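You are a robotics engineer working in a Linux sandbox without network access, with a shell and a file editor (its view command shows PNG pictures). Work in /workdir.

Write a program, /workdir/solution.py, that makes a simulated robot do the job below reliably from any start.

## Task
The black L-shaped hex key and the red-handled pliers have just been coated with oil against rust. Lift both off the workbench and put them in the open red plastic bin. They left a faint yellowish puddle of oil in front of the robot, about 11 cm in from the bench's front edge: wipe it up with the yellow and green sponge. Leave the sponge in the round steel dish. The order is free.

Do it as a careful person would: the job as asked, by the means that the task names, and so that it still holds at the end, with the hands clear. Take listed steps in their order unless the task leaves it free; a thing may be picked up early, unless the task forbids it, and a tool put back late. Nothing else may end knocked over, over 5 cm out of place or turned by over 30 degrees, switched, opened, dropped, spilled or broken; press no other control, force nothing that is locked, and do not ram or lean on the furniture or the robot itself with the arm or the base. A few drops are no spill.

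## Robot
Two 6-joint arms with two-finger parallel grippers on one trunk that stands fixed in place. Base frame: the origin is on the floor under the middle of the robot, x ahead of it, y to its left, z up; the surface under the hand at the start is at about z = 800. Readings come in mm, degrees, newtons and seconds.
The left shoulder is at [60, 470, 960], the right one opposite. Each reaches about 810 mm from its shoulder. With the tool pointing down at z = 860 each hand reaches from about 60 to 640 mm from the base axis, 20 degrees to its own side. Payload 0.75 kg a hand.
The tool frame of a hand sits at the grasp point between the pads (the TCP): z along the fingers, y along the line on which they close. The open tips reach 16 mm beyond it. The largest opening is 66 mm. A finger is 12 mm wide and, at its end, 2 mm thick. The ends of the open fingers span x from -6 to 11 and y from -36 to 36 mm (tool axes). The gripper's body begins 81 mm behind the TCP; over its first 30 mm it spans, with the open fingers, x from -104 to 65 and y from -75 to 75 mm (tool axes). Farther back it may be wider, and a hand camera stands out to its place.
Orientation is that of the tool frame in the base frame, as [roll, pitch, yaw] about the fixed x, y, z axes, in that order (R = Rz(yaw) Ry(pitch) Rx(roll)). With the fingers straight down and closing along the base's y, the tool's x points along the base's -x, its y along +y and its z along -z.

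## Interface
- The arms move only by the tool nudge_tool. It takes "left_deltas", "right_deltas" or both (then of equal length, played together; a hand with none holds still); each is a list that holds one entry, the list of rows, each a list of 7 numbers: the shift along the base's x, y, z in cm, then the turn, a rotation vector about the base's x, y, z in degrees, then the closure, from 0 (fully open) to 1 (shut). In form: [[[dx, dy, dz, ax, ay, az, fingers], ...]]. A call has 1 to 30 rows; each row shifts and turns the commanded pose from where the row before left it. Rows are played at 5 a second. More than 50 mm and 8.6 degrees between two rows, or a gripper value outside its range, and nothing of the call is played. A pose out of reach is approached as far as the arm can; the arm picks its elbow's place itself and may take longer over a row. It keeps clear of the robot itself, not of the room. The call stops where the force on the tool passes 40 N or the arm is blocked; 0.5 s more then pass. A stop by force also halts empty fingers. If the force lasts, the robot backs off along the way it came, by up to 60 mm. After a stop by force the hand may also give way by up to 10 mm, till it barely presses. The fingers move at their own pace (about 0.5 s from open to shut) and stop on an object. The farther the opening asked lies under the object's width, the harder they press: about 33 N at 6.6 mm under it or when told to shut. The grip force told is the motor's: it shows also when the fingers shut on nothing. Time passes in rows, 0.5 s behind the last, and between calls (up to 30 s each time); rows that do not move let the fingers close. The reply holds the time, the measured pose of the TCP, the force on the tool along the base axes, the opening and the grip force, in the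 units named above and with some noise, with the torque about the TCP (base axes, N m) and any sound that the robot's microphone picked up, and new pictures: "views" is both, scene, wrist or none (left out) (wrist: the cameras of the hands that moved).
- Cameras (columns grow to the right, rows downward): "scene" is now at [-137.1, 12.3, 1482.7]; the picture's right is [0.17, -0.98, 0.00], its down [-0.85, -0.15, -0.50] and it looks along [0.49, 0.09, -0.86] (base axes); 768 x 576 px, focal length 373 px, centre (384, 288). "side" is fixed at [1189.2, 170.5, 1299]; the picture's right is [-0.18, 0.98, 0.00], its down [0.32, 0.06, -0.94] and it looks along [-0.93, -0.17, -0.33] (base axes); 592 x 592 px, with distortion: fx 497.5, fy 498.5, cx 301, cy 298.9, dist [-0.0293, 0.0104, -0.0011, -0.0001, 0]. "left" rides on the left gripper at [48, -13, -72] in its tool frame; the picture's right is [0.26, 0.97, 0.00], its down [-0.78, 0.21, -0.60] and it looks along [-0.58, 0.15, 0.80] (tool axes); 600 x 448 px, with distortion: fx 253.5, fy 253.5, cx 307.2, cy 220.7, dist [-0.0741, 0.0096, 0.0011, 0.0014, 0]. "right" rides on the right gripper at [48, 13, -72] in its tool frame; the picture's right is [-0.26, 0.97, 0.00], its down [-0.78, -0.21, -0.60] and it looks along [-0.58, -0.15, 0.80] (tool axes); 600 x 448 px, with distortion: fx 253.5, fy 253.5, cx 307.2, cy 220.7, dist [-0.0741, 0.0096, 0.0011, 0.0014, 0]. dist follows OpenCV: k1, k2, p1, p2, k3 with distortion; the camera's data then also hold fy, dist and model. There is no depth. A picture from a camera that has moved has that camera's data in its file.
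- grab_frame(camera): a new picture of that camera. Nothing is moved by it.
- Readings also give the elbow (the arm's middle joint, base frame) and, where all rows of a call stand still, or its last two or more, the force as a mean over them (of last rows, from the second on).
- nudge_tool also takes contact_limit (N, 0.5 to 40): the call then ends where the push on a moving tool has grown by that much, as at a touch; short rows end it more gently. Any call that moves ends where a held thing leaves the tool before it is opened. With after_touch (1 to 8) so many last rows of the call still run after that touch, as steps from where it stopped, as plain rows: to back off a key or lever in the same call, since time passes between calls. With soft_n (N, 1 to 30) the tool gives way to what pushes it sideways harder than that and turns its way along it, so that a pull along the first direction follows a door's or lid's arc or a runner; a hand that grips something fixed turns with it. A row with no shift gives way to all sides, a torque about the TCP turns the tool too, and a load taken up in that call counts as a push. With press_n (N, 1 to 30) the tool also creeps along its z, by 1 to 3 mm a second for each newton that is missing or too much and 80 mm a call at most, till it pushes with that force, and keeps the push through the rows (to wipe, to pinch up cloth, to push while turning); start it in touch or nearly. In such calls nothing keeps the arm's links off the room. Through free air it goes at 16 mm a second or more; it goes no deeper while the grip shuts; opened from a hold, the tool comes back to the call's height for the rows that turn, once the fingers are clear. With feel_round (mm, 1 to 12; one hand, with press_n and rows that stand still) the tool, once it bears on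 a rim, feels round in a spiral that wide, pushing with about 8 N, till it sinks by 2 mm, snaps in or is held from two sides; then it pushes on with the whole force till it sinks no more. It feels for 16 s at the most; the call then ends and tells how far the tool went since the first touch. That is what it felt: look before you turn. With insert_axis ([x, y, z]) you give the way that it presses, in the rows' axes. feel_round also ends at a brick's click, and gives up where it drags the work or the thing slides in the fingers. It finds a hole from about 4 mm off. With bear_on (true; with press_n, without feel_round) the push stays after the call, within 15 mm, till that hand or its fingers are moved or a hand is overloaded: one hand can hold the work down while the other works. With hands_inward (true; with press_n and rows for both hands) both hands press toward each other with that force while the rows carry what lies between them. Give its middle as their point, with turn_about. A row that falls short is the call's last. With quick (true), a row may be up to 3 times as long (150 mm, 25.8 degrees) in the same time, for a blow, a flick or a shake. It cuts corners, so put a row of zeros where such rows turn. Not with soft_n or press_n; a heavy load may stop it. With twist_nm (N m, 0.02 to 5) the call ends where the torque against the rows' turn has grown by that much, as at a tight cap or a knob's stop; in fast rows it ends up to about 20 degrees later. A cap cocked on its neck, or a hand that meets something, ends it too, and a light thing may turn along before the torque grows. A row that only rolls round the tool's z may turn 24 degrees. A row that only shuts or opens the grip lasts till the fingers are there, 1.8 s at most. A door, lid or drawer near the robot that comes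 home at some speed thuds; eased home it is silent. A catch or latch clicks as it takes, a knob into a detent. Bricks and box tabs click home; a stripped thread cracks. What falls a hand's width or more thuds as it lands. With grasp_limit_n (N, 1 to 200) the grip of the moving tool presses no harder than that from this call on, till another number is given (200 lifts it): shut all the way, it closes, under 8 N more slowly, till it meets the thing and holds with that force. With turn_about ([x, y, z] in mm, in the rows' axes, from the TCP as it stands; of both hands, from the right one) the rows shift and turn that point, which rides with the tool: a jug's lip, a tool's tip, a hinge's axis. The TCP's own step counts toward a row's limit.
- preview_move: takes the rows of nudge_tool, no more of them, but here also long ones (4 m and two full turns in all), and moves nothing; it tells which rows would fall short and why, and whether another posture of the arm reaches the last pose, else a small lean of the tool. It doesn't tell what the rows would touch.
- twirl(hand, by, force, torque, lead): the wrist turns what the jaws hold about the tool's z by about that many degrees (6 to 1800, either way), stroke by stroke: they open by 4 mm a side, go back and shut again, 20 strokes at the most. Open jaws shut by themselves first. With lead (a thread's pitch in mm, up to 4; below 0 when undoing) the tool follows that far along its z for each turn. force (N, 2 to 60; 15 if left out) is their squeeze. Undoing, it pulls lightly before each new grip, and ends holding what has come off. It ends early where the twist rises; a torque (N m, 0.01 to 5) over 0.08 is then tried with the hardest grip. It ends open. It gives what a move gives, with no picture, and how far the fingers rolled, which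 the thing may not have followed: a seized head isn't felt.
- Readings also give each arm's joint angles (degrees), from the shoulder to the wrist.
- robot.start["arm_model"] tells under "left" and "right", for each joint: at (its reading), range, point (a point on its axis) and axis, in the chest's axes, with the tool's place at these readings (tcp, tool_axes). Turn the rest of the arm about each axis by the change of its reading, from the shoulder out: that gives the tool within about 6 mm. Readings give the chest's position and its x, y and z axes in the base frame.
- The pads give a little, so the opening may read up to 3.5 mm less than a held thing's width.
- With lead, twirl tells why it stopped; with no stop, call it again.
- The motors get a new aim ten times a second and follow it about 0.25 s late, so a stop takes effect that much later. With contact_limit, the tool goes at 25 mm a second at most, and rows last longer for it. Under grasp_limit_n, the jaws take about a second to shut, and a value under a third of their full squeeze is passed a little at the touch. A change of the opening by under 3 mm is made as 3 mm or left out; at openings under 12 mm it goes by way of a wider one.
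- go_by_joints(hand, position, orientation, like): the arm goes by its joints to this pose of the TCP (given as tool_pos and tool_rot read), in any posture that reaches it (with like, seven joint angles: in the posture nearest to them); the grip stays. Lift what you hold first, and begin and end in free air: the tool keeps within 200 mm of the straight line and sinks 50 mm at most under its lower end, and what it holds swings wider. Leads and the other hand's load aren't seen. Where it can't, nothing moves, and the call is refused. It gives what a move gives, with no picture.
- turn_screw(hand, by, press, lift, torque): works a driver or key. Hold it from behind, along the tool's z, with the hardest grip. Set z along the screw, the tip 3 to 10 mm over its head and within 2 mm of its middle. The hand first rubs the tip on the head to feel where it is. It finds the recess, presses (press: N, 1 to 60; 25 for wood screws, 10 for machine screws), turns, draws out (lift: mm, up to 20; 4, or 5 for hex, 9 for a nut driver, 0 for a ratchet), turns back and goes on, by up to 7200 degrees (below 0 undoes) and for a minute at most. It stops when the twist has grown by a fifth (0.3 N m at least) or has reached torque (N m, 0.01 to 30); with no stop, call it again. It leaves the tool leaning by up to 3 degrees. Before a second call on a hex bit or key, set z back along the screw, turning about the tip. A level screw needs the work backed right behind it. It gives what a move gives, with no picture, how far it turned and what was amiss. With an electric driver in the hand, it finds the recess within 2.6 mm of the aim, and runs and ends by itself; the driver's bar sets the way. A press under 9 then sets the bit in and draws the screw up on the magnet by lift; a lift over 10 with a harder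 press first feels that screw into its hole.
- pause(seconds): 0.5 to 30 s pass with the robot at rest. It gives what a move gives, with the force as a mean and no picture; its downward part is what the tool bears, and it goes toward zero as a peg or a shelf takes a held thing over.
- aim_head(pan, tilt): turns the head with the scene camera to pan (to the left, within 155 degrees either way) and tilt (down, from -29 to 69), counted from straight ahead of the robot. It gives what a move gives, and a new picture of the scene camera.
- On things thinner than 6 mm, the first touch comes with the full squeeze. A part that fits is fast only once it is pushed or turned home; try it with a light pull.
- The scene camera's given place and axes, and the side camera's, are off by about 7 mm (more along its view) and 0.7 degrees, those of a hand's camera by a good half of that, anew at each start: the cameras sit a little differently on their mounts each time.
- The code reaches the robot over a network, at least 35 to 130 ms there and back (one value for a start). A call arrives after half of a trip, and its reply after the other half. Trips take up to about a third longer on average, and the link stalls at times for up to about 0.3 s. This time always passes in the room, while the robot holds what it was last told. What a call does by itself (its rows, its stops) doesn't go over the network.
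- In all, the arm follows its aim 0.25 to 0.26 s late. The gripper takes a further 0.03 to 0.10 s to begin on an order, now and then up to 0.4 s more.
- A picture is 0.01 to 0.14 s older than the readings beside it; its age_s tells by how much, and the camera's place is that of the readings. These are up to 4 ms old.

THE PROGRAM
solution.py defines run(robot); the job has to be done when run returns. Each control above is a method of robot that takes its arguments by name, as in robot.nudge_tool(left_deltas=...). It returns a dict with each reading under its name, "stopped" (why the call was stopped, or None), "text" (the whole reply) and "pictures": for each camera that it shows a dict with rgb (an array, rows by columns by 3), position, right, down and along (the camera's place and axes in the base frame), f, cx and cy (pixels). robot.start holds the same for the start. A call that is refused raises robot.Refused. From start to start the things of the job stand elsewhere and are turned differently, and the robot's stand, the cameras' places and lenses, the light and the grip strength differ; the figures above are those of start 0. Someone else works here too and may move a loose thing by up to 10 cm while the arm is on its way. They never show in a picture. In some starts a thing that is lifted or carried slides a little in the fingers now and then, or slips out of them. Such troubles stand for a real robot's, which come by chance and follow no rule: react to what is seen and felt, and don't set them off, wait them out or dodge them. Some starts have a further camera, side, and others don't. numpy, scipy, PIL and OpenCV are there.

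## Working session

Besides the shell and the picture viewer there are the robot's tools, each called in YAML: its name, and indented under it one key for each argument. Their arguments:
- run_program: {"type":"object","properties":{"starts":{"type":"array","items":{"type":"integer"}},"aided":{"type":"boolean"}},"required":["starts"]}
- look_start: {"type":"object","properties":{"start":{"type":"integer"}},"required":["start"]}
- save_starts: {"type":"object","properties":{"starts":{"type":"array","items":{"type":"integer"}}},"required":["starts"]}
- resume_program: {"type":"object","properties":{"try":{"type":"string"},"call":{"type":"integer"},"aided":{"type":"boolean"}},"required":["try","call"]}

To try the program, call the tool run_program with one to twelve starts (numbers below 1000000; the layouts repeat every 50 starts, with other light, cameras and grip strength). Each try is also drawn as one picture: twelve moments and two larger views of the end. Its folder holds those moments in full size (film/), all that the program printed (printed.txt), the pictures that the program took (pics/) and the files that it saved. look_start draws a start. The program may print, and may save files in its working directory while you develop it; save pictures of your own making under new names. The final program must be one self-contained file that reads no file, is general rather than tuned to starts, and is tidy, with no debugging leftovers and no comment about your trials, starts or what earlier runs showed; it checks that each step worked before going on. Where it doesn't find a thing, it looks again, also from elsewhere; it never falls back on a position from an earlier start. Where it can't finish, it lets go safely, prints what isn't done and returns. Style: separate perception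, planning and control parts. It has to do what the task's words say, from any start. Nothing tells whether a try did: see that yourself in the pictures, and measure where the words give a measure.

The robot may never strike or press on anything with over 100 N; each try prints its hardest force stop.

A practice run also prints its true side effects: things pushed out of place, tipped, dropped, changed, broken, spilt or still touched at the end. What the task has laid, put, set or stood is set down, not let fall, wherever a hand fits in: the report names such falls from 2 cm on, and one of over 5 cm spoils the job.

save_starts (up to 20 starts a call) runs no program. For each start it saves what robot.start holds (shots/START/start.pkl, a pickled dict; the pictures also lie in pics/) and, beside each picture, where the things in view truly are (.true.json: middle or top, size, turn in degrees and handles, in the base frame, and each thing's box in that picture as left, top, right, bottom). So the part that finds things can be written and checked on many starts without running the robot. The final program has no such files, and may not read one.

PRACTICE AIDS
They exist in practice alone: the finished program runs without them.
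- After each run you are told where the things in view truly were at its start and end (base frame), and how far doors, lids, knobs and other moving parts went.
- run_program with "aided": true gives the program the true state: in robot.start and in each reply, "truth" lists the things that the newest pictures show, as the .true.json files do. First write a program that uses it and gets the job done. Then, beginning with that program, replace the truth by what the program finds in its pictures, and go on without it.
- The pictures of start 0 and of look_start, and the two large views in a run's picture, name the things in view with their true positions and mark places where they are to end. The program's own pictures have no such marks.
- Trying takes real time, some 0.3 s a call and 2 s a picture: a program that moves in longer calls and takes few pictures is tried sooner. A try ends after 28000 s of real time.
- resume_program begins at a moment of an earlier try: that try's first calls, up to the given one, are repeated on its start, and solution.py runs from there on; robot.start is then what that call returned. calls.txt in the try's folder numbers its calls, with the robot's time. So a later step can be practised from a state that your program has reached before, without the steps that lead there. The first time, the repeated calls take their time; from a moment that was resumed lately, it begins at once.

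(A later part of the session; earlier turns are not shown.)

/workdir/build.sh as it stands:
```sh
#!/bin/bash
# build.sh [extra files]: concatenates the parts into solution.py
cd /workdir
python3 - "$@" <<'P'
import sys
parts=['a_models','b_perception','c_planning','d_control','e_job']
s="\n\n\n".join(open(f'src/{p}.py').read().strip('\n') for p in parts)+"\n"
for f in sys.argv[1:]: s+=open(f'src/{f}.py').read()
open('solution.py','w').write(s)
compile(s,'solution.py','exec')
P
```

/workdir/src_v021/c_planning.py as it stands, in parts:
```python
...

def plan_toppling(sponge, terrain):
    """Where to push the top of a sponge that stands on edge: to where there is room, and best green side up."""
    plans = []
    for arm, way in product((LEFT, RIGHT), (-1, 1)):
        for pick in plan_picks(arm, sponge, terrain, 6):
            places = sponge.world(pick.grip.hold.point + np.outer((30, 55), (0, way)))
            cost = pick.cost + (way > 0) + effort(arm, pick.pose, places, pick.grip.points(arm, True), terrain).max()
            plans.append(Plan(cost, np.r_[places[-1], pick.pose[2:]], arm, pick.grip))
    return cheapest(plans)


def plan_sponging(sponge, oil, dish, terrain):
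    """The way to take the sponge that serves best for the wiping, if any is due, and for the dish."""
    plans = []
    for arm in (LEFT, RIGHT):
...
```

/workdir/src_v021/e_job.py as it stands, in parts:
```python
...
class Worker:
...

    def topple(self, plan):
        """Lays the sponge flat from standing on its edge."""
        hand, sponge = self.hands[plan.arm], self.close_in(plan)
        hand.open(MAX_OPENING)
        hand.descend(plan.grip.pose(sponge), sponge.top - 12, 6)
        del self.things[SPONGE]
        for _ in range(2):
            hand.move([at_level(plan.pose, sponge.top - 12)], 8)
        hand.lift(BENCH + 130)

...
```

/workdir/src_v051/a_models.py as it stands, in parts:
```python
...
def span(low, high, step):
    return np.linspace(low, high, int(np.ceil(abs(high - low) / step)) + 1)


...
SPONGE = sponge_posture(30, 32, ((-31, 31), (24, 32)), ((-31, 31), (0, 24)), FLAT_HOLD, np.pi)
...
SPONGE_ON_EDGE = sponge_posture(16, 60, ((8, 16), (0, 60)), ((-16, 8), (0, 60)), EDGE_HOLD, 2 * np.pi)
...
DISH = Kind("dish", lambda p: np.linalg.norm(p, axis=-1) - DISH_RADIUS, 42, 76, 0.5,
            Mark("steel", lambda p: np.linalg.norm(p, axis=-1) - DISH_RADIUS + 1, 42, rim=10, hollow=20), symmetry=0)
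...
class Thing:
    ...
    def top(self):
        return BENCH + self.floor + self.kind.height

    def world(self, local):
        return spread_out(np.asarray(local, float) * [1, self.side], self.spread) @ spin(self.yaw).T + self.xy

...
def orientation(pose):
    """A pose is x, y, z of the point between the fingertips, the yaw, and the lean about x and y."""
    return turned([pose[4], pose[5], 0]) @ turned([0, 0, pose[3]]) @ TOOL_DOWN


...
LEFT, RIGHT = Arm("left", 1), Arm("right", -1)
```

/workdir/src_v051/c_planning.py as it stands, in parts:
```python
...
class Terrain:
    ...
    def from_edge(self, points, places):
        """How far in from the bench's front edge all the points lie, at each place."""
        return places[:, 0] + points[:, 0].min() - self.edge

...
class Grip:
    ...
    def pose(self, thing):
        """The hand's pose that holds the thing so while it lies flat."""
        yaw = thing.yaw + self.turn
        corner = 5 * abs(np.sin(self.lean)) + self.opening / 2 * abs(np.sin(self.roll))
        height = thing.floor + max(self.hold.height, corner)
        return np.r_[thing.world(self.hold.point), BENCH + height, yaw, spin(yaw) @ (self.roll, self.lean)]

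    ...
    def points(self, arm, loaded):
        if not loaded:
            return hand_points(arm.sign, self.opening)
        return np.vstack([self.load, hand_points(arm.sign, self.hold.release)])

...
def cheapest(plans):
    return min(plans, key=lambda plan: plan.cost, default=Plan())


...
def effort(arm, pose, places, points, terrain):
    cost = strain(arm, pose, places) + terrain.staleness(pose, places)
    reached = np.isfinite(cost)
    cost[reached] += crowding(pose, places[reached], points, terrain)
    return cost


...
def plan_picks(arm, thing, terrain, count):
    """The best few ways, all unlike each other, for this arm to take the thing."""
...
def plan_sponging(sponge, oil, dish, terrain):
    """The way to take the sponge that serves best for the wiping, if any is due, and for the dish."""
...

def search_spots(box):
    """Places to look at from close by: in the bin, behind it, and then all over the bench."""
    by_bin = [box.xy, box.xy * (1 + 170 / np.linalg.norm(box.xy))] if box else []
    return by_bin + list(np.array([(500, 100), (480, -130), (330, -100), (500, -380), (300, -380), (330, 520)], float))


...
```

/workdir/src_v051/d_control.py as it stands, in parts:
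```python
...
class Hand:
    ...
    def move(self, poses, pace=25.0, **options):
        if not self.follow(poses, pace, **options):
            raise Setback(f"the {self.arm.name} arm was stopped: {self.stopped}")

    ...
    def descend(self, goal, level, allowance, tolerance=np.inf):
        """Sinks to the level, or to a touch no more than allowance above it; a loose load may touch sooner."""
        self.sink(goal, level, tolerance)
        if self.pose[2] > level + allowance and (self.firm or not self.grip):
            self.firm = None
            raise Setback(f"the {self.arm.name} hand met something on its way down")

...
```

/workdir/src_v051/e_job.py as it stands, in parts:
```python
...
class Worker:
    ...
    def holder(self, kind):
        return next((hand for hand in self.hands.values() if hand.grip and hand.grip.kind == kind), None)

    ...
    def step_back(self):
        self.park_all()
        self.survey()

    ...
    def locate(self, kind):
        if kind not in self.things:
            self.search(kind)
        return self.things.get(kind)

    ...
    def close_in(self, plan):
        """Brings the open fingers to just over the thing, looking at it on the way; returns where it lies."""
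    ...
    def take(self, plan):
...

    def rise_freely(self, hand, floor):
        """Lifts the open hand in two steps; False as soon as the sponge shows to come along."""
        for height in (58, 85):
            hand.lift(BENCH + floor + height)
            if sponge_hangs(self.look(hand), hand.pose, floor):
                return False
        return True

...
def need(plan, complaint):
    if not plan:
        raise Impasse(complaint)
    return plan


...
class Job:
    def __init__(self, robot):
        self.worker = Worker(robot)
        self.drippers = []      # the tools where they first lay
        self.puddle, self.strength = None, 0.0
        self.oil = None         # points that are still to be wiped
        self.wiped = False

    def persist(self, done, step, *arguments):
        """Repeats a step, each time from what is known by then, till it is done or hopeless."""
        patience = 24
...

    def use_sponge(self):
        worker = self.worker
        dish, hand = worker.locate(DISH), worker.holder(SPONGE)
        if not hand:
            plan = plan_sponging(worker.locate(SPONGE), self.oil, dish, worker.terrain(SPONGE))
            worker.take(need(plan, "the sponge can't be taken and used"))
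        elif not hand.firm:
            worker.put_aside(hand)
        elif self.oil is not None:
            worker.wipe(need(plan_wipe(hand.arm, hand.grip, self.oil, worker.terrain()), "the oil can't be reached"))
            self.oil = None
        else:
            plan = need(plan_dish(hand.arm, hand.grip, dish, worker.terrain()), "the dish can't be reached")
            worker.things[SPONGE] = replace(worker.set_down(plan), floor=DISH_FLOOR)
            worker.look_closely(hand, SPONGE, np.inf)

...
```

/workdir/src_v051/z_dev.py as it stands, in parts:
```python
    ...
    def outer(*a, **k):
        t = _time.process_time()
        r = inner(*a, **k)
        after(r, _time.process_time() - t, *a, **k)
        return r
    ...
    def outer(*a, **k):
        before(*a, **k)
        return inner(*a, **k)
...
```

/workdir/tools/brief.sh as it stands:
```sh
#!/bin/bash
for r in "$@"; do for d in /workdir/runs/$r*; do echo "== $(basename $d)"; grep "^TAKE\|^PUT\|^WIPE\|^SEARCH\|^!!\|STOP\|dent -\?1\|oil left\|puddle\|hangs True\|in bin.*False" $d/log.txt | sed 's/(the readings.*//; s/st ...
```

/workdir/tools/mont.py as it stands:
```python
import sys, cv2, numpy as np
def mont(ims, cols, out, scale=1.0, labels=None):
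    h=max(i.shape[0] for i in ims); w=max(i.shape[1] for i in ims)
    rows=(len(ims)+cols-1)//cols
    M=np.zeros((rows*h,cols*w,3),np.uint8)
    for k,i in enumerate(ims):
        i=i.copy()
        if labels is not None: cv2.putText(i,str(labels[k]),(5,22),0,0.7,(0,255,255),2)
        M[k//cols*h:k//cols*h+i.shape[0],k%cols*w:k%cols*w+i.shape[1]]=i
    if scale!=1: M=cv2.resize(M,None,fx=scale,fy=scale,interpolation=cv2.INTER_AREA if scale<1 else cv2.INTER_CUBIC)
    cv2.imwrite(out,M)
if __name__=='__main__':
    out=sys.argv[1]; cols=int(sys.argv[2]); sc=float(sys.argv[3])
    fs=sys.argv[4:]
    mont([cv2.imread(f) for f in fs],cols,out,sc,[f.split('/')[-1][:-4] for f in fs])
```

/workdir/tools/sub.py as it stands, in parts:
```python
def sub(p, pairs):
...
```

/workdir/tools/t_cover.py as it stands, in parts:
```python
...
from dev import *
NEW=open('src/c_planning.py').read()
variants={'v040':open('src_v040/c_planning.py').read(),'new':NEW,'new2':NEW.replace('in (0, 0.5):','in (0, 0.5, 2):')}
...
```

View /workdir/view/m.png

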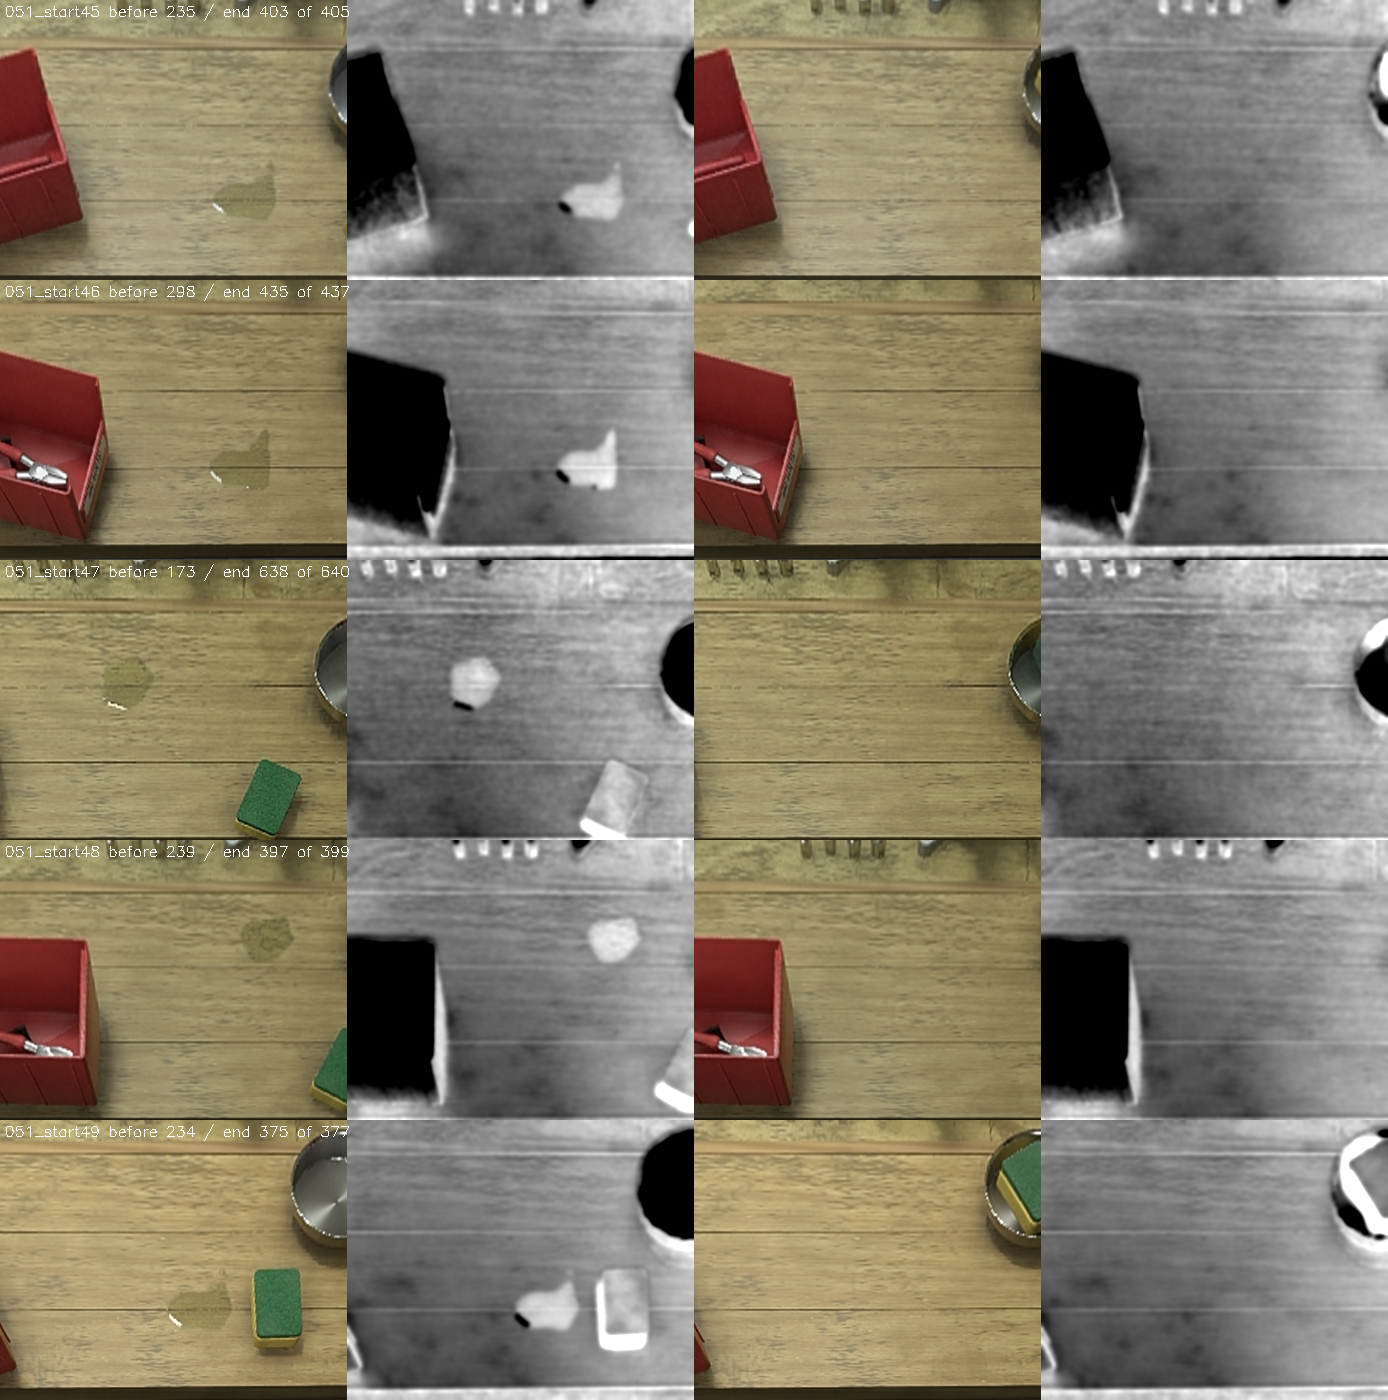

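View /workdir/runs/051_start47/film.png

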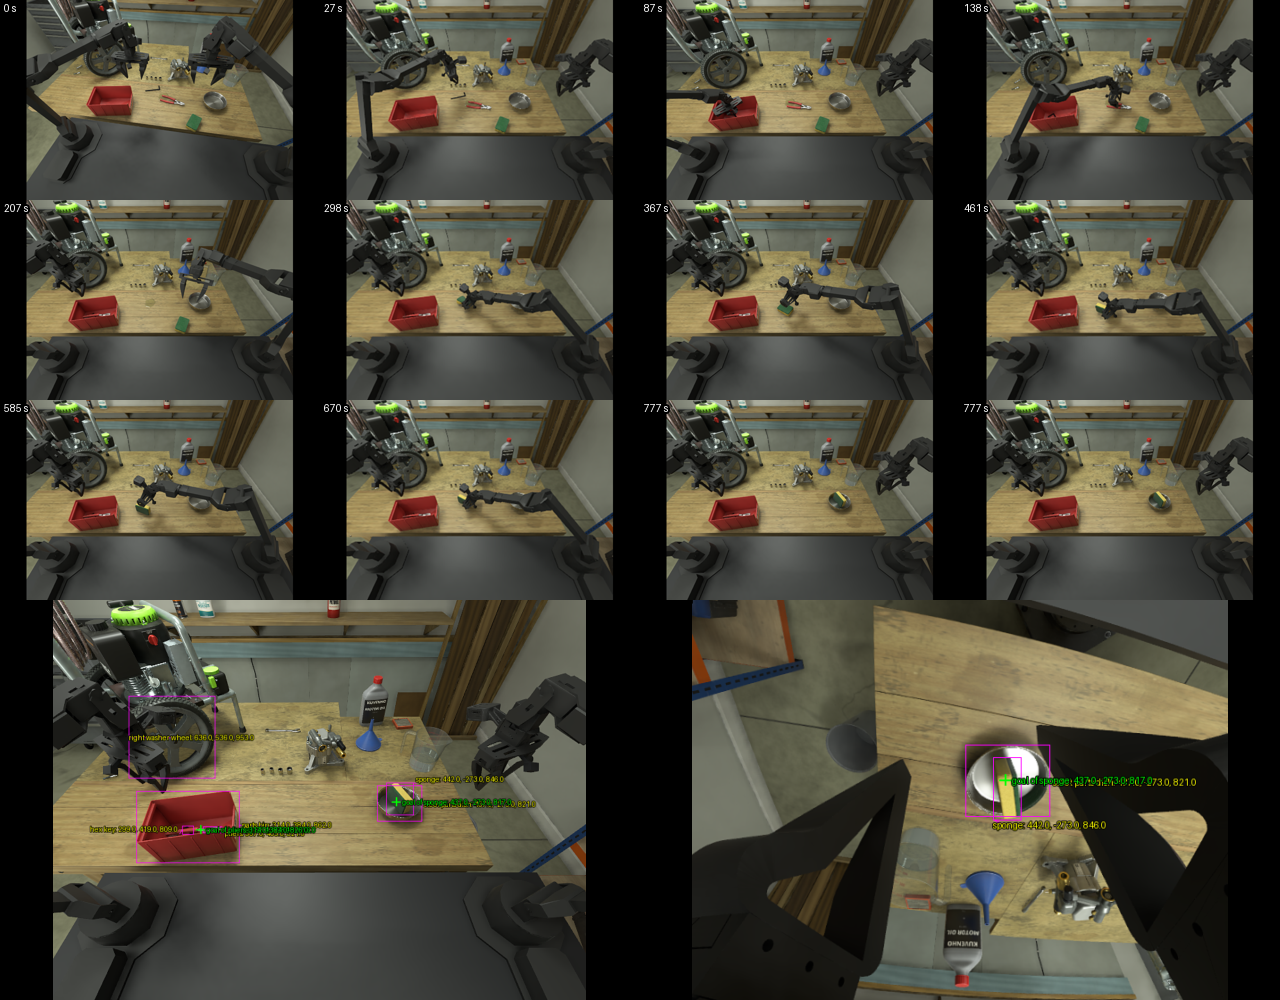

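```bash
cd /workdir && ls runs/051_start47; grep -l "sponge2" runs/*/log.txt | tr '\n' ' '; echo; for f in $(grep -l "sponge2" runs/*/log.txt); do echo $f $(grep "survey.*moved=True" $f | tail -1 | grep -o "sponge[0-9]"); done; ls runs/*/log.txt | wc -l; ls runs/051_start47/pics | grep -v json | tr '\n' ' '
```

```text
calls.txt
film
film.png
pics
printed.txt
solution.py
runs/010_start10/log.txt runs/010_start12/log.txt runs/010_start2/log.txt runs/010_start25/log.txt runs/010_start3/log.txt runs/011_start2/log.txt runs/014_start25/log.txt runs/018_start12/log.txt runs/018_start2/log.txt runs/018_start24/log.txt runs/021_start0/log.txt runs/023_start0/log.txt runs/024_start5/log.txt 
runs/010_start10/log.txt sponge2
runs/010_start12/log.txt sponge2
runs/010_start2/log.txt sponge2
runs/010_start25/log.txt sponge2
runs/010_start3/log.txt sponge2
runs/011_start2/log.txt sponge0
runs/014_start25/log.txt sponge0
runs/018_start12/log.txt
runs/018_start2/log.txt sponge2
runs/018_start24/log.txt sponge2
runs/021_start0/log.txt sponge2
runs/023_start0/log.txt sponge2
runs/024_start5/log.txt sponge0
137
000_left.png 000_right.png 000_scene.png 000_side.png 004_scene.png 005_scene.png 006_left.png 007_right.png 008_scene.png 009_scene.png 012_scene.png 013_left.png 026_left.png 032_left.png 056_scene.png 057_left.png 076_scene.png 091_left.png 096_scene.png 097_left.png 109_left.png 114_left.png 139_scene.png 140_left.png 159_scene.png 171_left.png 173_scene.png 174_scene.png 175_scene.png 177_scene.png 178_right.png 193_right.png 198_right.png 207_right.png 211_right.png 225_scene.png 226_right.png 232_scene.png 275_scene.png 276_right.png 285_scene.png 301_right.png 305_right.png 308_scene.png 310_scene.png 311_right.png 319_right.png 324_right.png 334_right.png 338_right.png 354_right.png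 380_right.png 403_right.png 425_right.png 448_right.png 473_right.png 499_scene.png 501_scene.png 502_right.png 504_right.png 510_right.png 534_scene.png 535_right.png 542_scene.png 608_scene.png 609_right.png 619_scene.png 632_right.png 634_right.png 635_right.png 638_scene.png 639_scene.png 640_scene.png 
```

```bash
cd /workdir && p=runs/051_start47/pics; python tools/mont.py view/m.png 4 0.6 $p/226_right.png $p/276_right.png $p/301_right.png $p/305_right.png $p/311_right.png $p/324_right.png $p/334_right.png $p/338_right.png $p/354_right.png $p/380_right.png $p/403_right.png $p/425_right.png $p/448_right.png $p/473_right.png $p/502_right.png $p/510_right.png $p/535_right.png $p/609_right.png $p/632_right.png $p/635_right.png; head -5 runs/051_start47/calls.txt; cat runs/051_start47/printed.txt
```

```text
1 2.4 s nudge_tool
2 5.5 s nudge_tool
3 6.7 s aim_head
4 6.8 s grab_frame
5 7.6 s nudge_tool
Looking again: the sponge slid in the fingers.
Looking again: something on the bench has moved.
Looking again: the fingers missed the sponge.
Looking again: something on the bench has moved.
Done.
```

View /workdir/view/m.png

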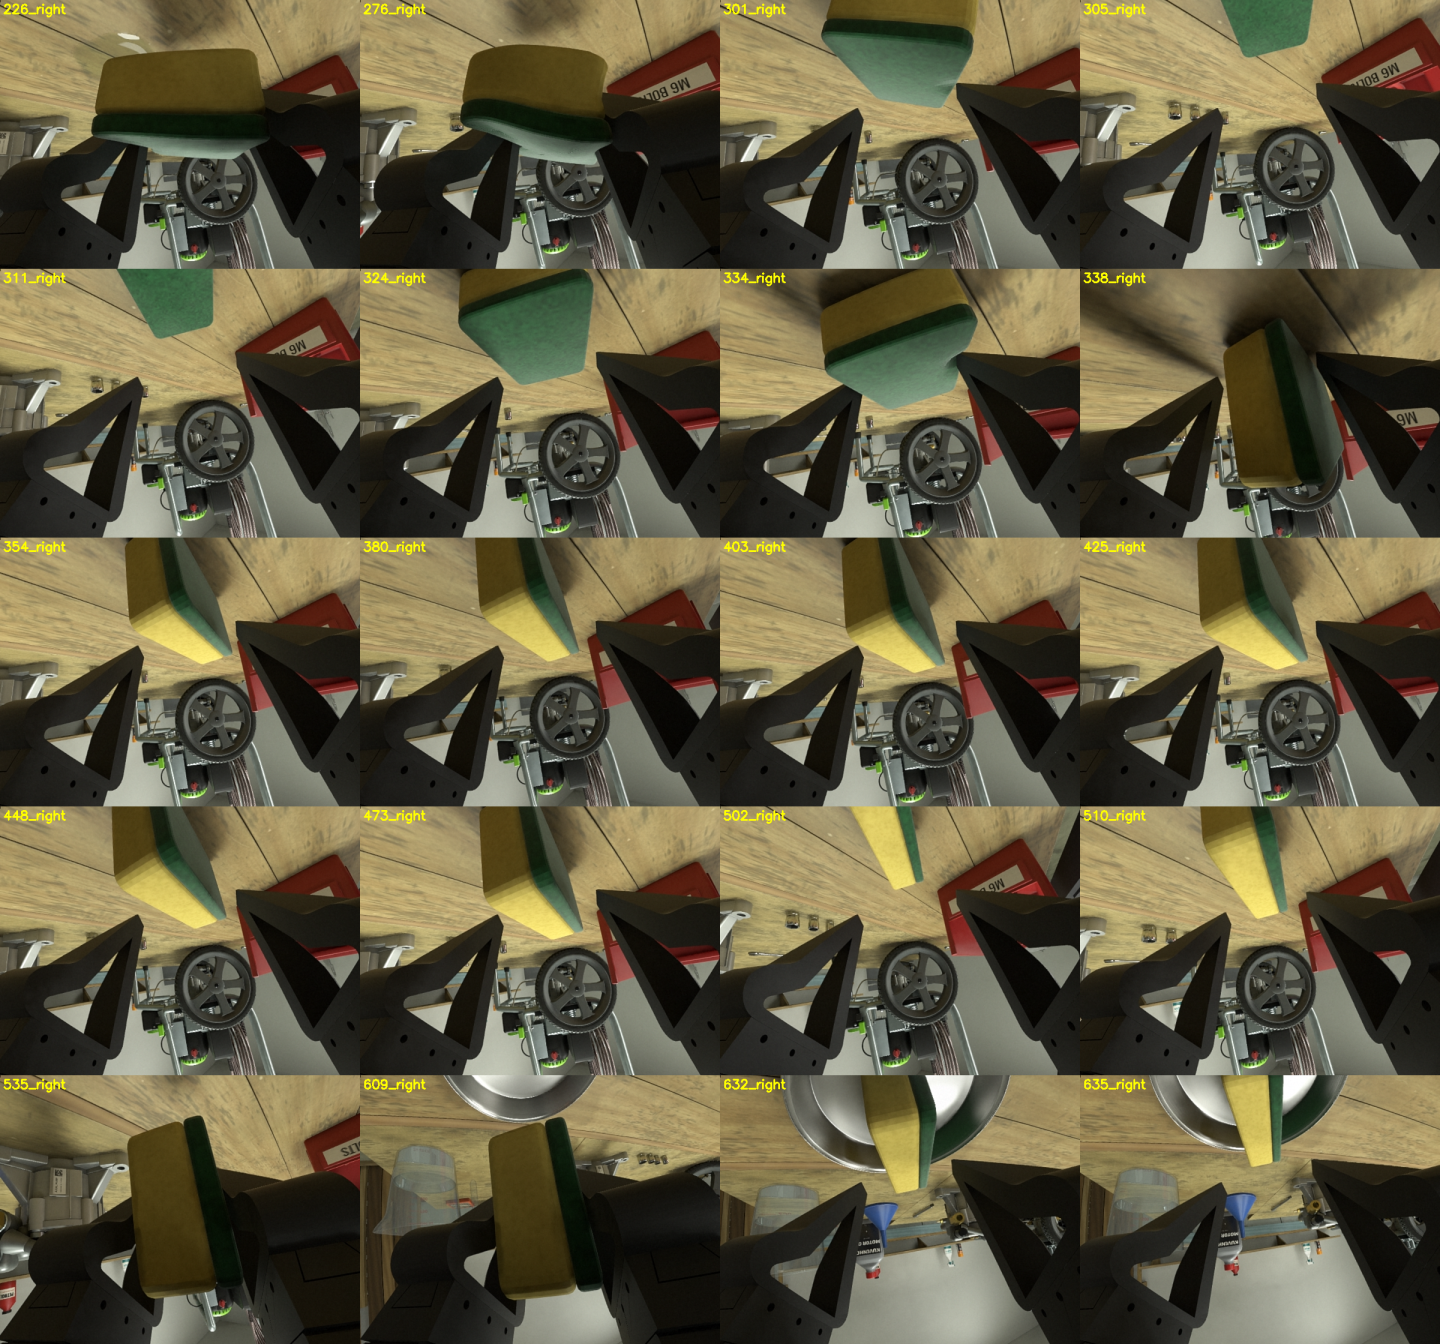

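```bash
cd /workdir && python - <<'E'
import sys; sys.path.insert(0,'tools')
from sub import sub
sub('src/c_planning.py',[
('''def search_spots(box):
''','''def plan_toppling(sponge, terrain):
    """A push that tips the sponge from its edge onto its yellow face; the plan's pose is where the push ends."""
    shifts, plans = sponge.world(np.outer(span(0, 60, 15), (0, -1))) - sponge.xy, []
    for arm in (LEFT, RIGHT):
        for pick in plan_picks(arm, sponge, terrain, 9):
            places, load = pick.pose[:2] + shifts, pick.grip.load @ orientation(pick.pose).T
            if terrain.from_edge(load, places).min() > 5:
                cost = pick.cost + effort(arm, pick.pose, places, pick.grip.points(arm, True), terrain).max()
                plans.append(replace(pick, cost=cost, pose=np.r_[places[-1], sponge.top - 14, pick.pose[3:]]))
    return cheapest(plans)


def search_spots(box):
''')])
sub('src/e_job.py',[
('''    def rise_freely(self, hand, floor):
''','''    def topple(self, plan):
        """Lays the sponge flat, with the open fingers on either side of its top."""
        hand, sponge = self.hands[plan.arm], self.close_in(plan)
        hand.descend(plan.grip.pose(sponge), plan.pose[2], 8)
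        hand.move([plan.pose], 6)
        self.step_back()

    def rise_freely(self, hand, floor):
'''),
('''        self.wiped = False

''','''        self.wiped = False
        self.pushes_left = 3    # for a sponge that stands on its edge

'''),
('''    def use_sponge(self):
        worker = self.worker
        dish, hand = worker.locate(DISH), worker.holder(SPONGE)
        if not hand:
            plan = plan_sponging(worker.locate(SPONGE), self.oil, dish, worker.terrain(SPONGE))
            worker.take(need(plan, "the sponge can't be taken and used"))
''','''    def fetch_sponge(self, dish):
        worker = self.worker
        sponge, terrain = worker.locate(SPONGE), worker.terrain(SPONGE)
        upended = sponge.kind is SPONGE_ON_EDGE and not sponge.floor
        if upended and self.pushes_left and (push := plan_toppling(sponge, terrain)):
            self.pushes_left -= 1
            worker.topple(push)
        else:
            worker.take(need(plan_sponging(sponge, self.oil, dish, terrain), "the sponge can't be taken and used"))

    def use_sponge(self):
        worker = self.worker
        dish, hand = worker.locate(DISH), worker.holder(SPONGE)
        if not hand:
            self.fetch_sponge(dish)
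''')])
E
echo '_before(Worker, "topple", lambda w, plan: _log(f"TAKE-TOPPLE {plan.arm.name} {_fg(plan.grip)} cost {plan.cost:.1f} {_fp(plan.pose)}"))' >> src/z_dev.py
./build.sh z_dev z_clean; grep -n grab_frame runs/051_start47/calls.txt | tr '\n' ';'; cat src/z_sponge.py
```

```text
4:4 6.8 s grab_frame;7:7 9.4 s grab_frame;8:8 12.6 s grab_frame;10:10 20.8 s grab_frame;46:46 68.5 s grab_frame;63:63 86.9 s grab_frame;79:79 116.2 s grab_frame;116:116 162.4 s grab_frame;134:134 180.4 s grab_frame;147:147 197.2 s grab_frame;148:148 198.1 s grab_frame;149:149 198.2 s grab_frame;151:151 207.4 s grab_frame;195:195 260.8 s grab_frame;202:202 268.0 s grab_frame;242:242 330.9 s grab_frame;252:252 340.6 s grab_frame;274:274 364.2 s grab_frame;276:276 367.4 s grab_frame;457:457 581.0 s grab_frame;459:459 585.2 s grab_frame;491:491 625.6 s grab_frame;499:499 634.2 s grab_frame;563:563 739.6 s grab_frame;574:574 751.0 s grab_frame;593:593 775.2 s grab_frame;594:594 776.6 s grab_frame;595:595 776.7 s grab_frame;

def run(robot):
    link = Link(robot); h = Hand(link, RIGHT)
    h.shift = np.array([12.9, 9.9, -0.7]); h.twist = turned(np.array([4.2, 2.1, -1.8]) * DEG)
    def show(tag):
        r = link.reply
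        _b.print(tag, _fp(h.pose), "w", r["right_width"], "g", r["right_gripper_force"], "F", r["right_ft_force"], (r["stopped"] or "")[:60])
    h.opening = 22
    for _ in range(2):
        h._play(np.zeros((5, 6))); show("shut")
    h.follow([at_level(h.pose, 890)], 10); show("lift")
    c = np.array([402.5, -143.7]); d = np.array([1, 1]) / 2 ** .5
    P = lambda xy, z: np.r_[xy, z, 135 * DEG, 0, 0]
    def peek(k):
        h.follow([at_level(h.pose, 900), P((478, -100), 875)], 25); h.follow([P((478, -100), 850)], 10)
        cv2.imwrite(f"w{k}.png", robot.grab_frame(camera="right")["pictures"]["right"]["rgb"][..., ::-1])
        cv2.imwrite(f"h{k}.png", robot.grab_frame(camera="scene")["pictures"]["scene"]["rgb"][..., ::-1])
    peek(0)
    for k, n in enumerate((1, 1, 2, 4, 8), 1):
        h.follow([P(c + 70 * d, 850)], 25)
        for z in (830, 815, 806):
            h.follow([P(c + 70 * d, z)], 8)
        rows = []
        for i in range(n):
            rows += [np.r_[(-1) ** i * -d * 1.4, 0, 0, 0, 0]] * 10
        h._play(np.array(rows)); show(f"rub {k}")
        peek(k)
```

resume_program:
  try: "051_start47"
  call: 457

```text
start 47: the program ran to its end; ended at 1502 s after 756 calls; force stops 0; side effects: none; picture: runs/052_start47/film.png
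truly, at the start (base frame, mm): hex key middle [515.0, 166.0, 805.0], turned 17.0 degrees; parts bin middle [313.0, 384.0, 862.0], turned 10.0 degrees; pliers middle [406.0, 8.0, 808.0], turned -103.0 degrees; sponge middle [259.0, -135.0, 816.0]; steel parts dish middle [437.0, -273.0, 821.0], turned 1.0 degrees; new pump inlet nut middle [611.0, -7.0, 937.0], turned to -0.0 degrees (shut 0.0, open 360.0); socket middle [615.0, 230.0, 813.0], turned -115.0 degrees; socket middle [615.0, 158.0, 813.0], turned -75.0 degrees; socket middle [619.0, 194.0, 813.0], turned -95.0 degrees
truly, at the end (base frame, mm): hex key middle [299.0, 419.0, 809.0], turned 133.0 degrees; parts bin middle [314.0, 384.0, 862.0], turned 10.0 degrees; pliers middle [307.0, 405.0, 821.0], turned -76.0 degrees; sponge middle [440.0, -272.0, 830.0]; steel parts dish middle [437.0, -273.0, 821.0], turned 1.0 degrees; right washer wheel middle [636.0, 536.0, 953.0], turned to 0.0 degrees (shut 0.0, open 360.0)
truly, parts that move: new pump inlet nut turns from 0 (shut) to 360 (open) degrees: -0 at the start, -0 to -0 on the way, -0 at the end; right washer wheel turns from 0 (shut) to 360 (open) degrees: 0 at the start, 0 to 0 on the way, 0 at the end; new pump soap barb slides from 0 (shut) to 0 (open) mm: 0 at the start, 0 to 0 on the way, 0 at the end
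[#294] Looking again: a finger landed on the sponge.
[#497] Looking again: a finger landed on the sponge.
[#528] Looking again: a finger landed on the sponge.
[#559] Looking again: a finger landed on the sponge.
[#562] Looking again: something on the bench has moved.
[#564] Looking again: something on the bench has moved.
[#593] Looking again: a finger landed on the sponge.
[#596] Looking again: something on the bench has moved.
[#632] Looking again: something on the bench has moved.
[#756] ['the oil wiped up']
```

```bash
cd /workdir; W=150 tools/brief.sh 052; grep -n -A62 "TOPPLE" runs/052_start47/log.txt | grep -v "track\|^.*look right" | cut -c1-170 | tail -32; grep "survey.*True" runs/052_start47/log.txt | cut -c1-170
```

```text
== 052_start47
  puddle [ 398.9 -155. ] area 6112 strength 0.023
  puddle [ 352.5 -105.7] area 4572 strength 0.043
TAKE-TOPPLE left sponge at (0, 0) turn 0 lean 0 roll 0 open 54 cost 0.2 [429.   89.5 846. ] [64.9  0.   0. ]
TAKE right sponge at (0, 0) turn 0 lean -32 roll 0 open 66 cost 17.6 [416.7  94.8 809. ] [ 66.4  29.3 -12.8]
WIPE right cost 12.6 [ 318.6 -165.5  809. ] [285.  -30.9  -8.3] [[[319.0, -166.0], [458.0, -128.0]], [[310.0, -132.0], [425.0, -101.0]]]
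PUT right sponge cost 0.5 [ 438.2 -274.6  823. ] [ 30.   16.  -27.7]
  smears 68 oil left 104 mm2; film max 0.025 mean 0.007 of 0.023
TAKE right sponge at (0, 0) turn 0 lean 0 roll 0 open 66 cost 10.2 [ 441.8 -270.3  823. ] [30.7  0.   0. ]
WIPE right cost 9.2 [ 406.7 -133.6  809. ] [120.   0.   0.] [[[407.0, -134.0], [335.0, -175.0]]]
PUT right sponge cost 0.5 [ 438.2 -274.6  823. ] [30.  0.  0.]
  smears 196 oil left 280 mm2; film max 0.025 mean 0.009 of 0.023
TAKE right sponge at (0, 0) turn 0 lean 0 roll 0 open 66 cost 39.2 [ 444.6 -286.9  823. ] [25.  0.  0.]
  dent 1 #286
!! Looking again: a finger landed on the sponge.
TAKE right sponge at (0, 0) turn 0 lean 24 roll 0 open 66 cost 39.5 [ 444.5 -286.5  823. ] [22.7 -9.3 22.1]
WIPE right cost 35.2 [441.  -92.4 809. ] [150.  -12.  -20.8] [[[441.0, -92.0], [414.0, -139.0]], [[459.0, -103.0], [436.0, -143.0]], [[466.0, -107.0],
PUT right sponge cost 0.5 [ 438.2 -274.6  823. ] [ 30.  -12.   20.8]
  smears 0 oil left 704 mm2; film max 0.034 mean 0.011 of 0.023
TAKE right sponge at (-12, 0) turn 0 lean 16 roll 0 open 66 cost 35.9 [ 424.7 -281.1  823. ] [30.2 -8.  13.8]
  dent 1 #489
!! Looking again: a finger landed on the sponge.
TAKE right sponge at (-12, 0) turn 0 lean 24 roll 0 open 66 cost 37.7 [ 423.9 -281.6  823. ] [ 29.6 -11.9  20.9]
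  dent -1 #520
!! Looking again: a finger landed on the sponge.
TAKE right sponge at (12, 0) turn 0 lean 16 roll 0 open 66 cost 40.3 [ 444.8 -268.6  823. ] [28.4 -7.6 14.1]
  dent 1 #551
!! Looking again: a finger landed on the sponge.
TAKE right sponge at (0, 0) turn 0 lean -16 roll 0 open 66 cost 40.7 [ 433.1 -273.2  823. ] [ 27.3   7.3 -14.2]
!! Looking again: something on the bench has moved.
TAKE right sponge at (0, 0) turn 0 lean -16 roll 0 open 66 cost 7.9 [ 443.2 -285.9  823. ] [ 27.5   7.4 -14.2]
!! Looking again: something on the bench has moved.
TAKE right sponge at (0, 0) turn 0 lean -16 roll 0 open 66 cost 7.9 [ 443.2 -285.9  823. ] [ 27.5   7.4 -14.2]
  dent -1 #585
!! Looking again: a finger landed on the sponge.
TAKE right sponge at (0, 0) turn 0 lean -24 roll 0 open 66 cost 9.3 [ 444.5 -285.7  823. ] [ 28.7  11.5 -21. ]
!! Looking again: something on the bench has moved.
TAKE right sponge at (0, 0) turn 0 lean -24 roll 0 open 66 cost 9.3 [ 444.5 -285.7  823. ] [ 28.7  11.5 -21. ]
WIPE right cost 6.1 [ 502.5 -132.8  809. ] [105.   23.2   6.2] [[[502.0, -133.0], [331.0, -179.0]]]
!! Looking again: something on the bench has moved.
WIPE right cost 38.9 [ 330.6 -158.7  809. ] [255.  -23.2   6.2] [[[331.0, -159.0], [353.0, -165.0]], [[332.0, -153.0], [362.0, -161.0]], [[336.0, -138
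PUT right sponge cost 0.6 [ 439.  -274.8  823. ] [ 15.    6.2 -23.2]
  smears 252 oil left 68 mm2; film max 0.020 mean 0.008 of 0.023
!! ['the oil wiped up']
51-    #26 t620 left 2 rows [ 0.2 -1.  -8. ]  -> w 54.0 g 0.0 F [-4.1, 3.8, 2.5]  
52-      goal [370.8 114.3 895.3] [65.5  0.   0. ] err [ 1.3 -0.5  0. ] [ 0.2  0.1 -0. ]
53-    #27 t621 left 2 rows [-1.3  0.5 -8. ]  -> w 54.0 g 0.1 F [2.0, -1.6, 5.5]  
54-      goal [370.8 114.3 887.3] [65.5  0.   0. ] err [ 1.1 -0.4  1.2] [0.2 0.4 0.2]
55-    #28 t622 left 2 rows [-1.2  0.5 -8. ]  -> w 54.0 g 0.0 F [3.5, -1.9, 6.2]  
56-      goal [370.8 114.3 880.5] [65.5  0.   0. ] err [ 0.5 -0.  -0.9] [ 0.   0.  -0.1]
57-    #29 t623 left 2 rows [-0.5  0.  -4.7]  -> w 54.0 g 0.1 F [2.4, -2.2, 6.3]  
58-      goal [370.8 114.3 875. ] [65.5  0.   0. ] err [-0.1  0.8 -0.5] [-0.1 -0.3 -0.2]
59-    #30 t624 left 1 rows [0. 0. 0.] {'views': 'wrist'} -> w 54.0 g 0.0 F [2.9, -1.2, 5.8]  
60-  look left ok=True shift [-0.3  3.3  3.4] twist [-2.3  2.3  0.5] pose [370.8 115.4 874. ] [65.7 -0.2 -0.3] offs [array([-1.4,  0. ,  3.1])]
62-    #31 t625 left 2 rows [-0. -1. -8.]  -> w 54.0 g 0.0 F [1.4, -0.4, 4.4]  
63-      goal [370.6 114.5 866. ] [65.4  0.   0. ] err [-0.2  1.1  0.9] [ 0.   0.1 -0. ]
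64-    #32 t626 left 2 rows [ 0.3 -1.1 -8. ]  -> w 54.0 g 0.1 F [1.4, -2.2, 5.6]  
65-      goal [370.6 114.5 858.9] [65.4  0.   0. ] err [ 0.1 -0.6  1. ] [0.  0.1 0.1]
66-    #33 t627 left 2 rows [-0.1  0.6 -8. ]  -> w 54.0 g 0.0 F [1.5, -2.0, 5.9]  
67-      goal [370.6 114.5 851.9] [65.4  0.   0. ] err [-0.2 -0.2 -0.2] [-0.1 -0.   0.1]
68-    #34 t628 left 2 rows [ 0.2  0.2 -6.7]  -> w 54.0 g 0.1 F [2.0, -2.9, 6.0]  
69-      goal [370.6 114.5 845. ] [65.4  0.   0. ] err [-0.3 -0.4 -0.8] [-0.1 -0.2 -0. ]
70-    #35 t631 left 11 rows [ 58.7 -24.6   1.8]  -> w 54.0 g 0.1 F [-14.7, 16.3, -0.4]  
71-      goal [429.   89.5 846. ] [64.9  0.   0. ] err [-2.7  1.4 -3.5] [0.1 0.2 0.1]
72-    #36 t632 left 2 rows [ 0.  0. 12.]  -> w 54.0 g 0.1 F [-11.2, 10.8, -4.3]  
73-      goal [426.3  91.  854.5] [64.9  0.2  0.1] err [-0.8  1.8 -8.2] [-0.1  0.7  0.6]
74-    #37 t633 left 2 rows [ 0.6 -1.6 12. ]  -> w 54.0 g 0.0 F [-6.2, 7.3, -5.5]  
75-      goal [426.3  91.  858.2] [64.9  0.2  0.1] err [-0.   0.2 -6.8] [-0.   0.6  0.7]
76-    #38 t634 left 2 rows [-0.2  0.  12. ]  -> w 54.0 g 0.0 F [17.0, -17.2, -3.1]  
77-      goal [426.3  91.  863.5] [64.9  0.2  0.1] err [ 0.6 -0.6 -5.7] [0.  0.1 0.3]
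78-    #39 t635 left 2 rows [-0.7  0.6 12. ]  -> w 54.0 g 0.0 F [0.1, 0.5, -8.4]  
79-      goal [426.3  91.  869.8] [64.9  0.2  0.1] err [-1.8  2.3 -4.4] [-0.   0.6  0.6]
80-    #40 t637 left 7 rows [  0.8  -1.3 120.5]  -> w 54.0 g 0.1 F [0.6, -0.6, -8.3]  
81-      goal [426.3  91.  986. ] [64.9 -2.8 -2.8] err [ 4.3 -5.4  1. ] [ 0.1 -0.1 -0.3]
82-    #41 t641 left 15 rows [-162.9  288.2   93. ]  -> w 54.0 g 0.1 F [10.9, -4.8, 6.9]  
83-      goal [ 265.  380. 1080.] [-25.   0.   0.] err [ 4.1 -1.3 26.6] [ 0.1 -1.9  3.2]
  survey #8 moved=True bin(319.0,392.8,281.8,1 m0.92 v1.00) sponge2(374.7,115.0,64.9,1 m0.68 v1.00) dish(438.2,-274.6,2.7,1 m0.83 v1.00)
  survey #42 moved=True bin(319.0,392.8,281.8,1 m0.92 v1.00) sponge0(416.7,94.8,66.4,1 m0.85 v1.00) dish(438.2,-274.6,2.7,1 m0.83 v1.00)
  survey #562 moved=True bin(319.0,392.8,281.8,1 m0.92 v1.00) sponge0(443.2,-285.9,27.5,1 m0.67 v0.92) dish(448.3,-287.3,2.7,1 m0.83 v1.00)
  survey #564 moved=True bin(319.0,392.8,281.8,1 m0.92 v1.00) sponge0(443.2,-285.9,27.5,1 m0.67 v0.92) dish(448.3,-287.3,2.7,1 m0.83 v1.00)
  survey #596 moved=True bin(319.0,392.8,281.8,1 m0.92 v1.00) sponge0(444.5,-285.7,28.7,1 m0.82 v1.00) dish(448.3,-287.3,2.7,1 m0.83 v1.00)
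  survey #632 moved=True bin(319.0,392.8,281.8,1 m0.92 v1.00) dish(439.0,-274.8,2.9,1 m0.83 v1.00)
```

View /workdir/runs/052_start47/film.png

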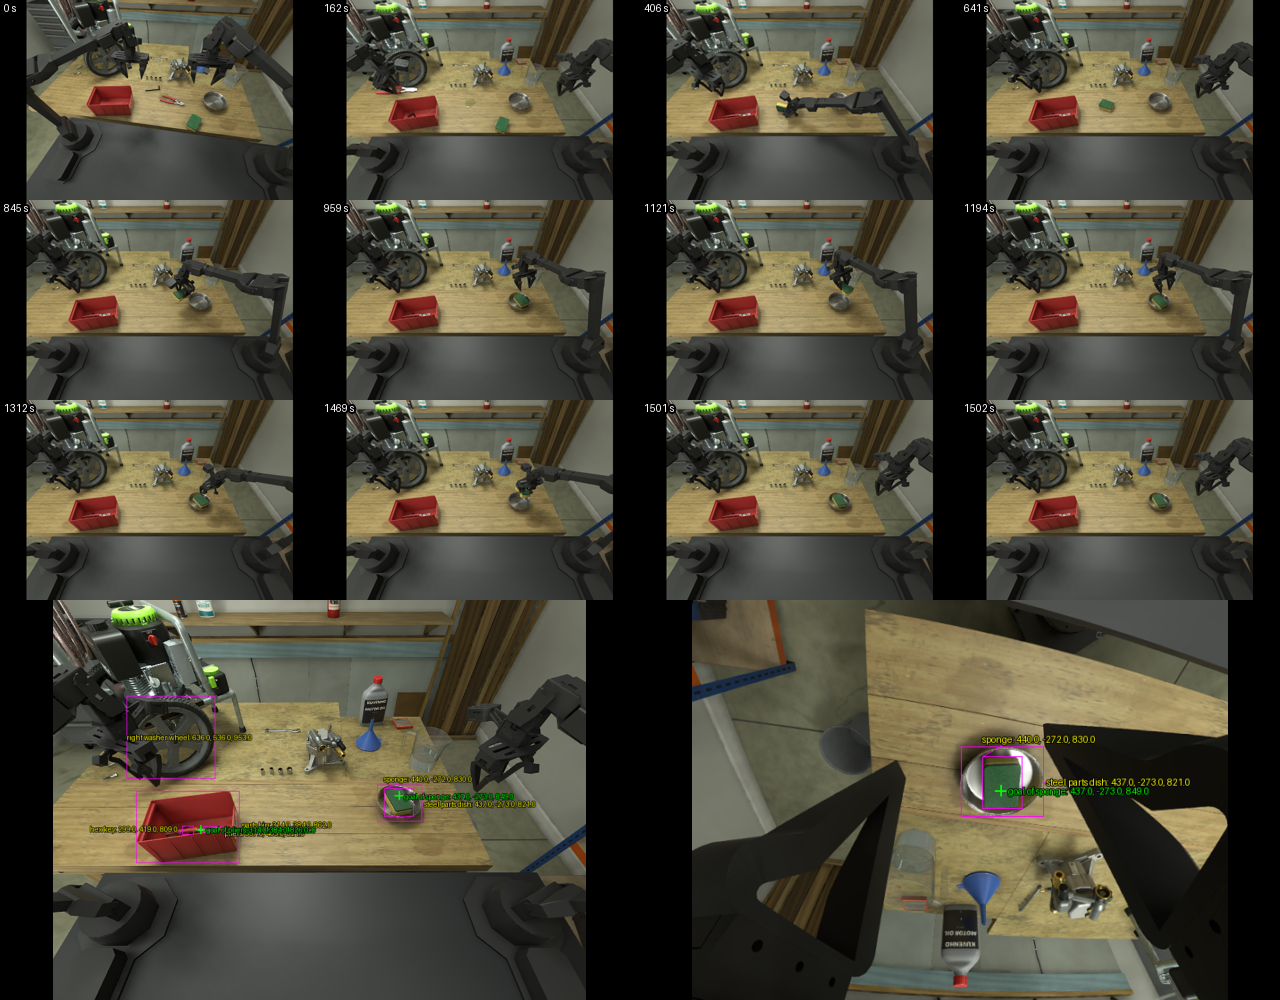

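```bash
cd /workdir && ./build.sh && awk 'length>120' solution.py | wc -l && grep -c "imwrite\|_log\|truth" solution.py; tail -12 solution.py; cp -r src src_v053 && cp solution.py solution_v053.py && md5sum solution.py
```

```text
0
0
        return left + ["the sponge in the dish"] * (not sponge_in_dish(self.worker.things))


def run(robot):
    job = Job(robot)
    for stage in (job.carry_out, job.worker.withdraw):
        try:
            stage()
        except (ArithmeticError, AttributeError, LookupError, TypeError, ValueError, cv2.error) as fault:
            print(f"Stopped by a fault: {fault!r}.")
    undone = job.undone()
    print("Not done: " + ", ".join(undone) + "." if undone else "Done.")
97bfd65d4e539fb9fd3467b706f8e792  solution.py
```

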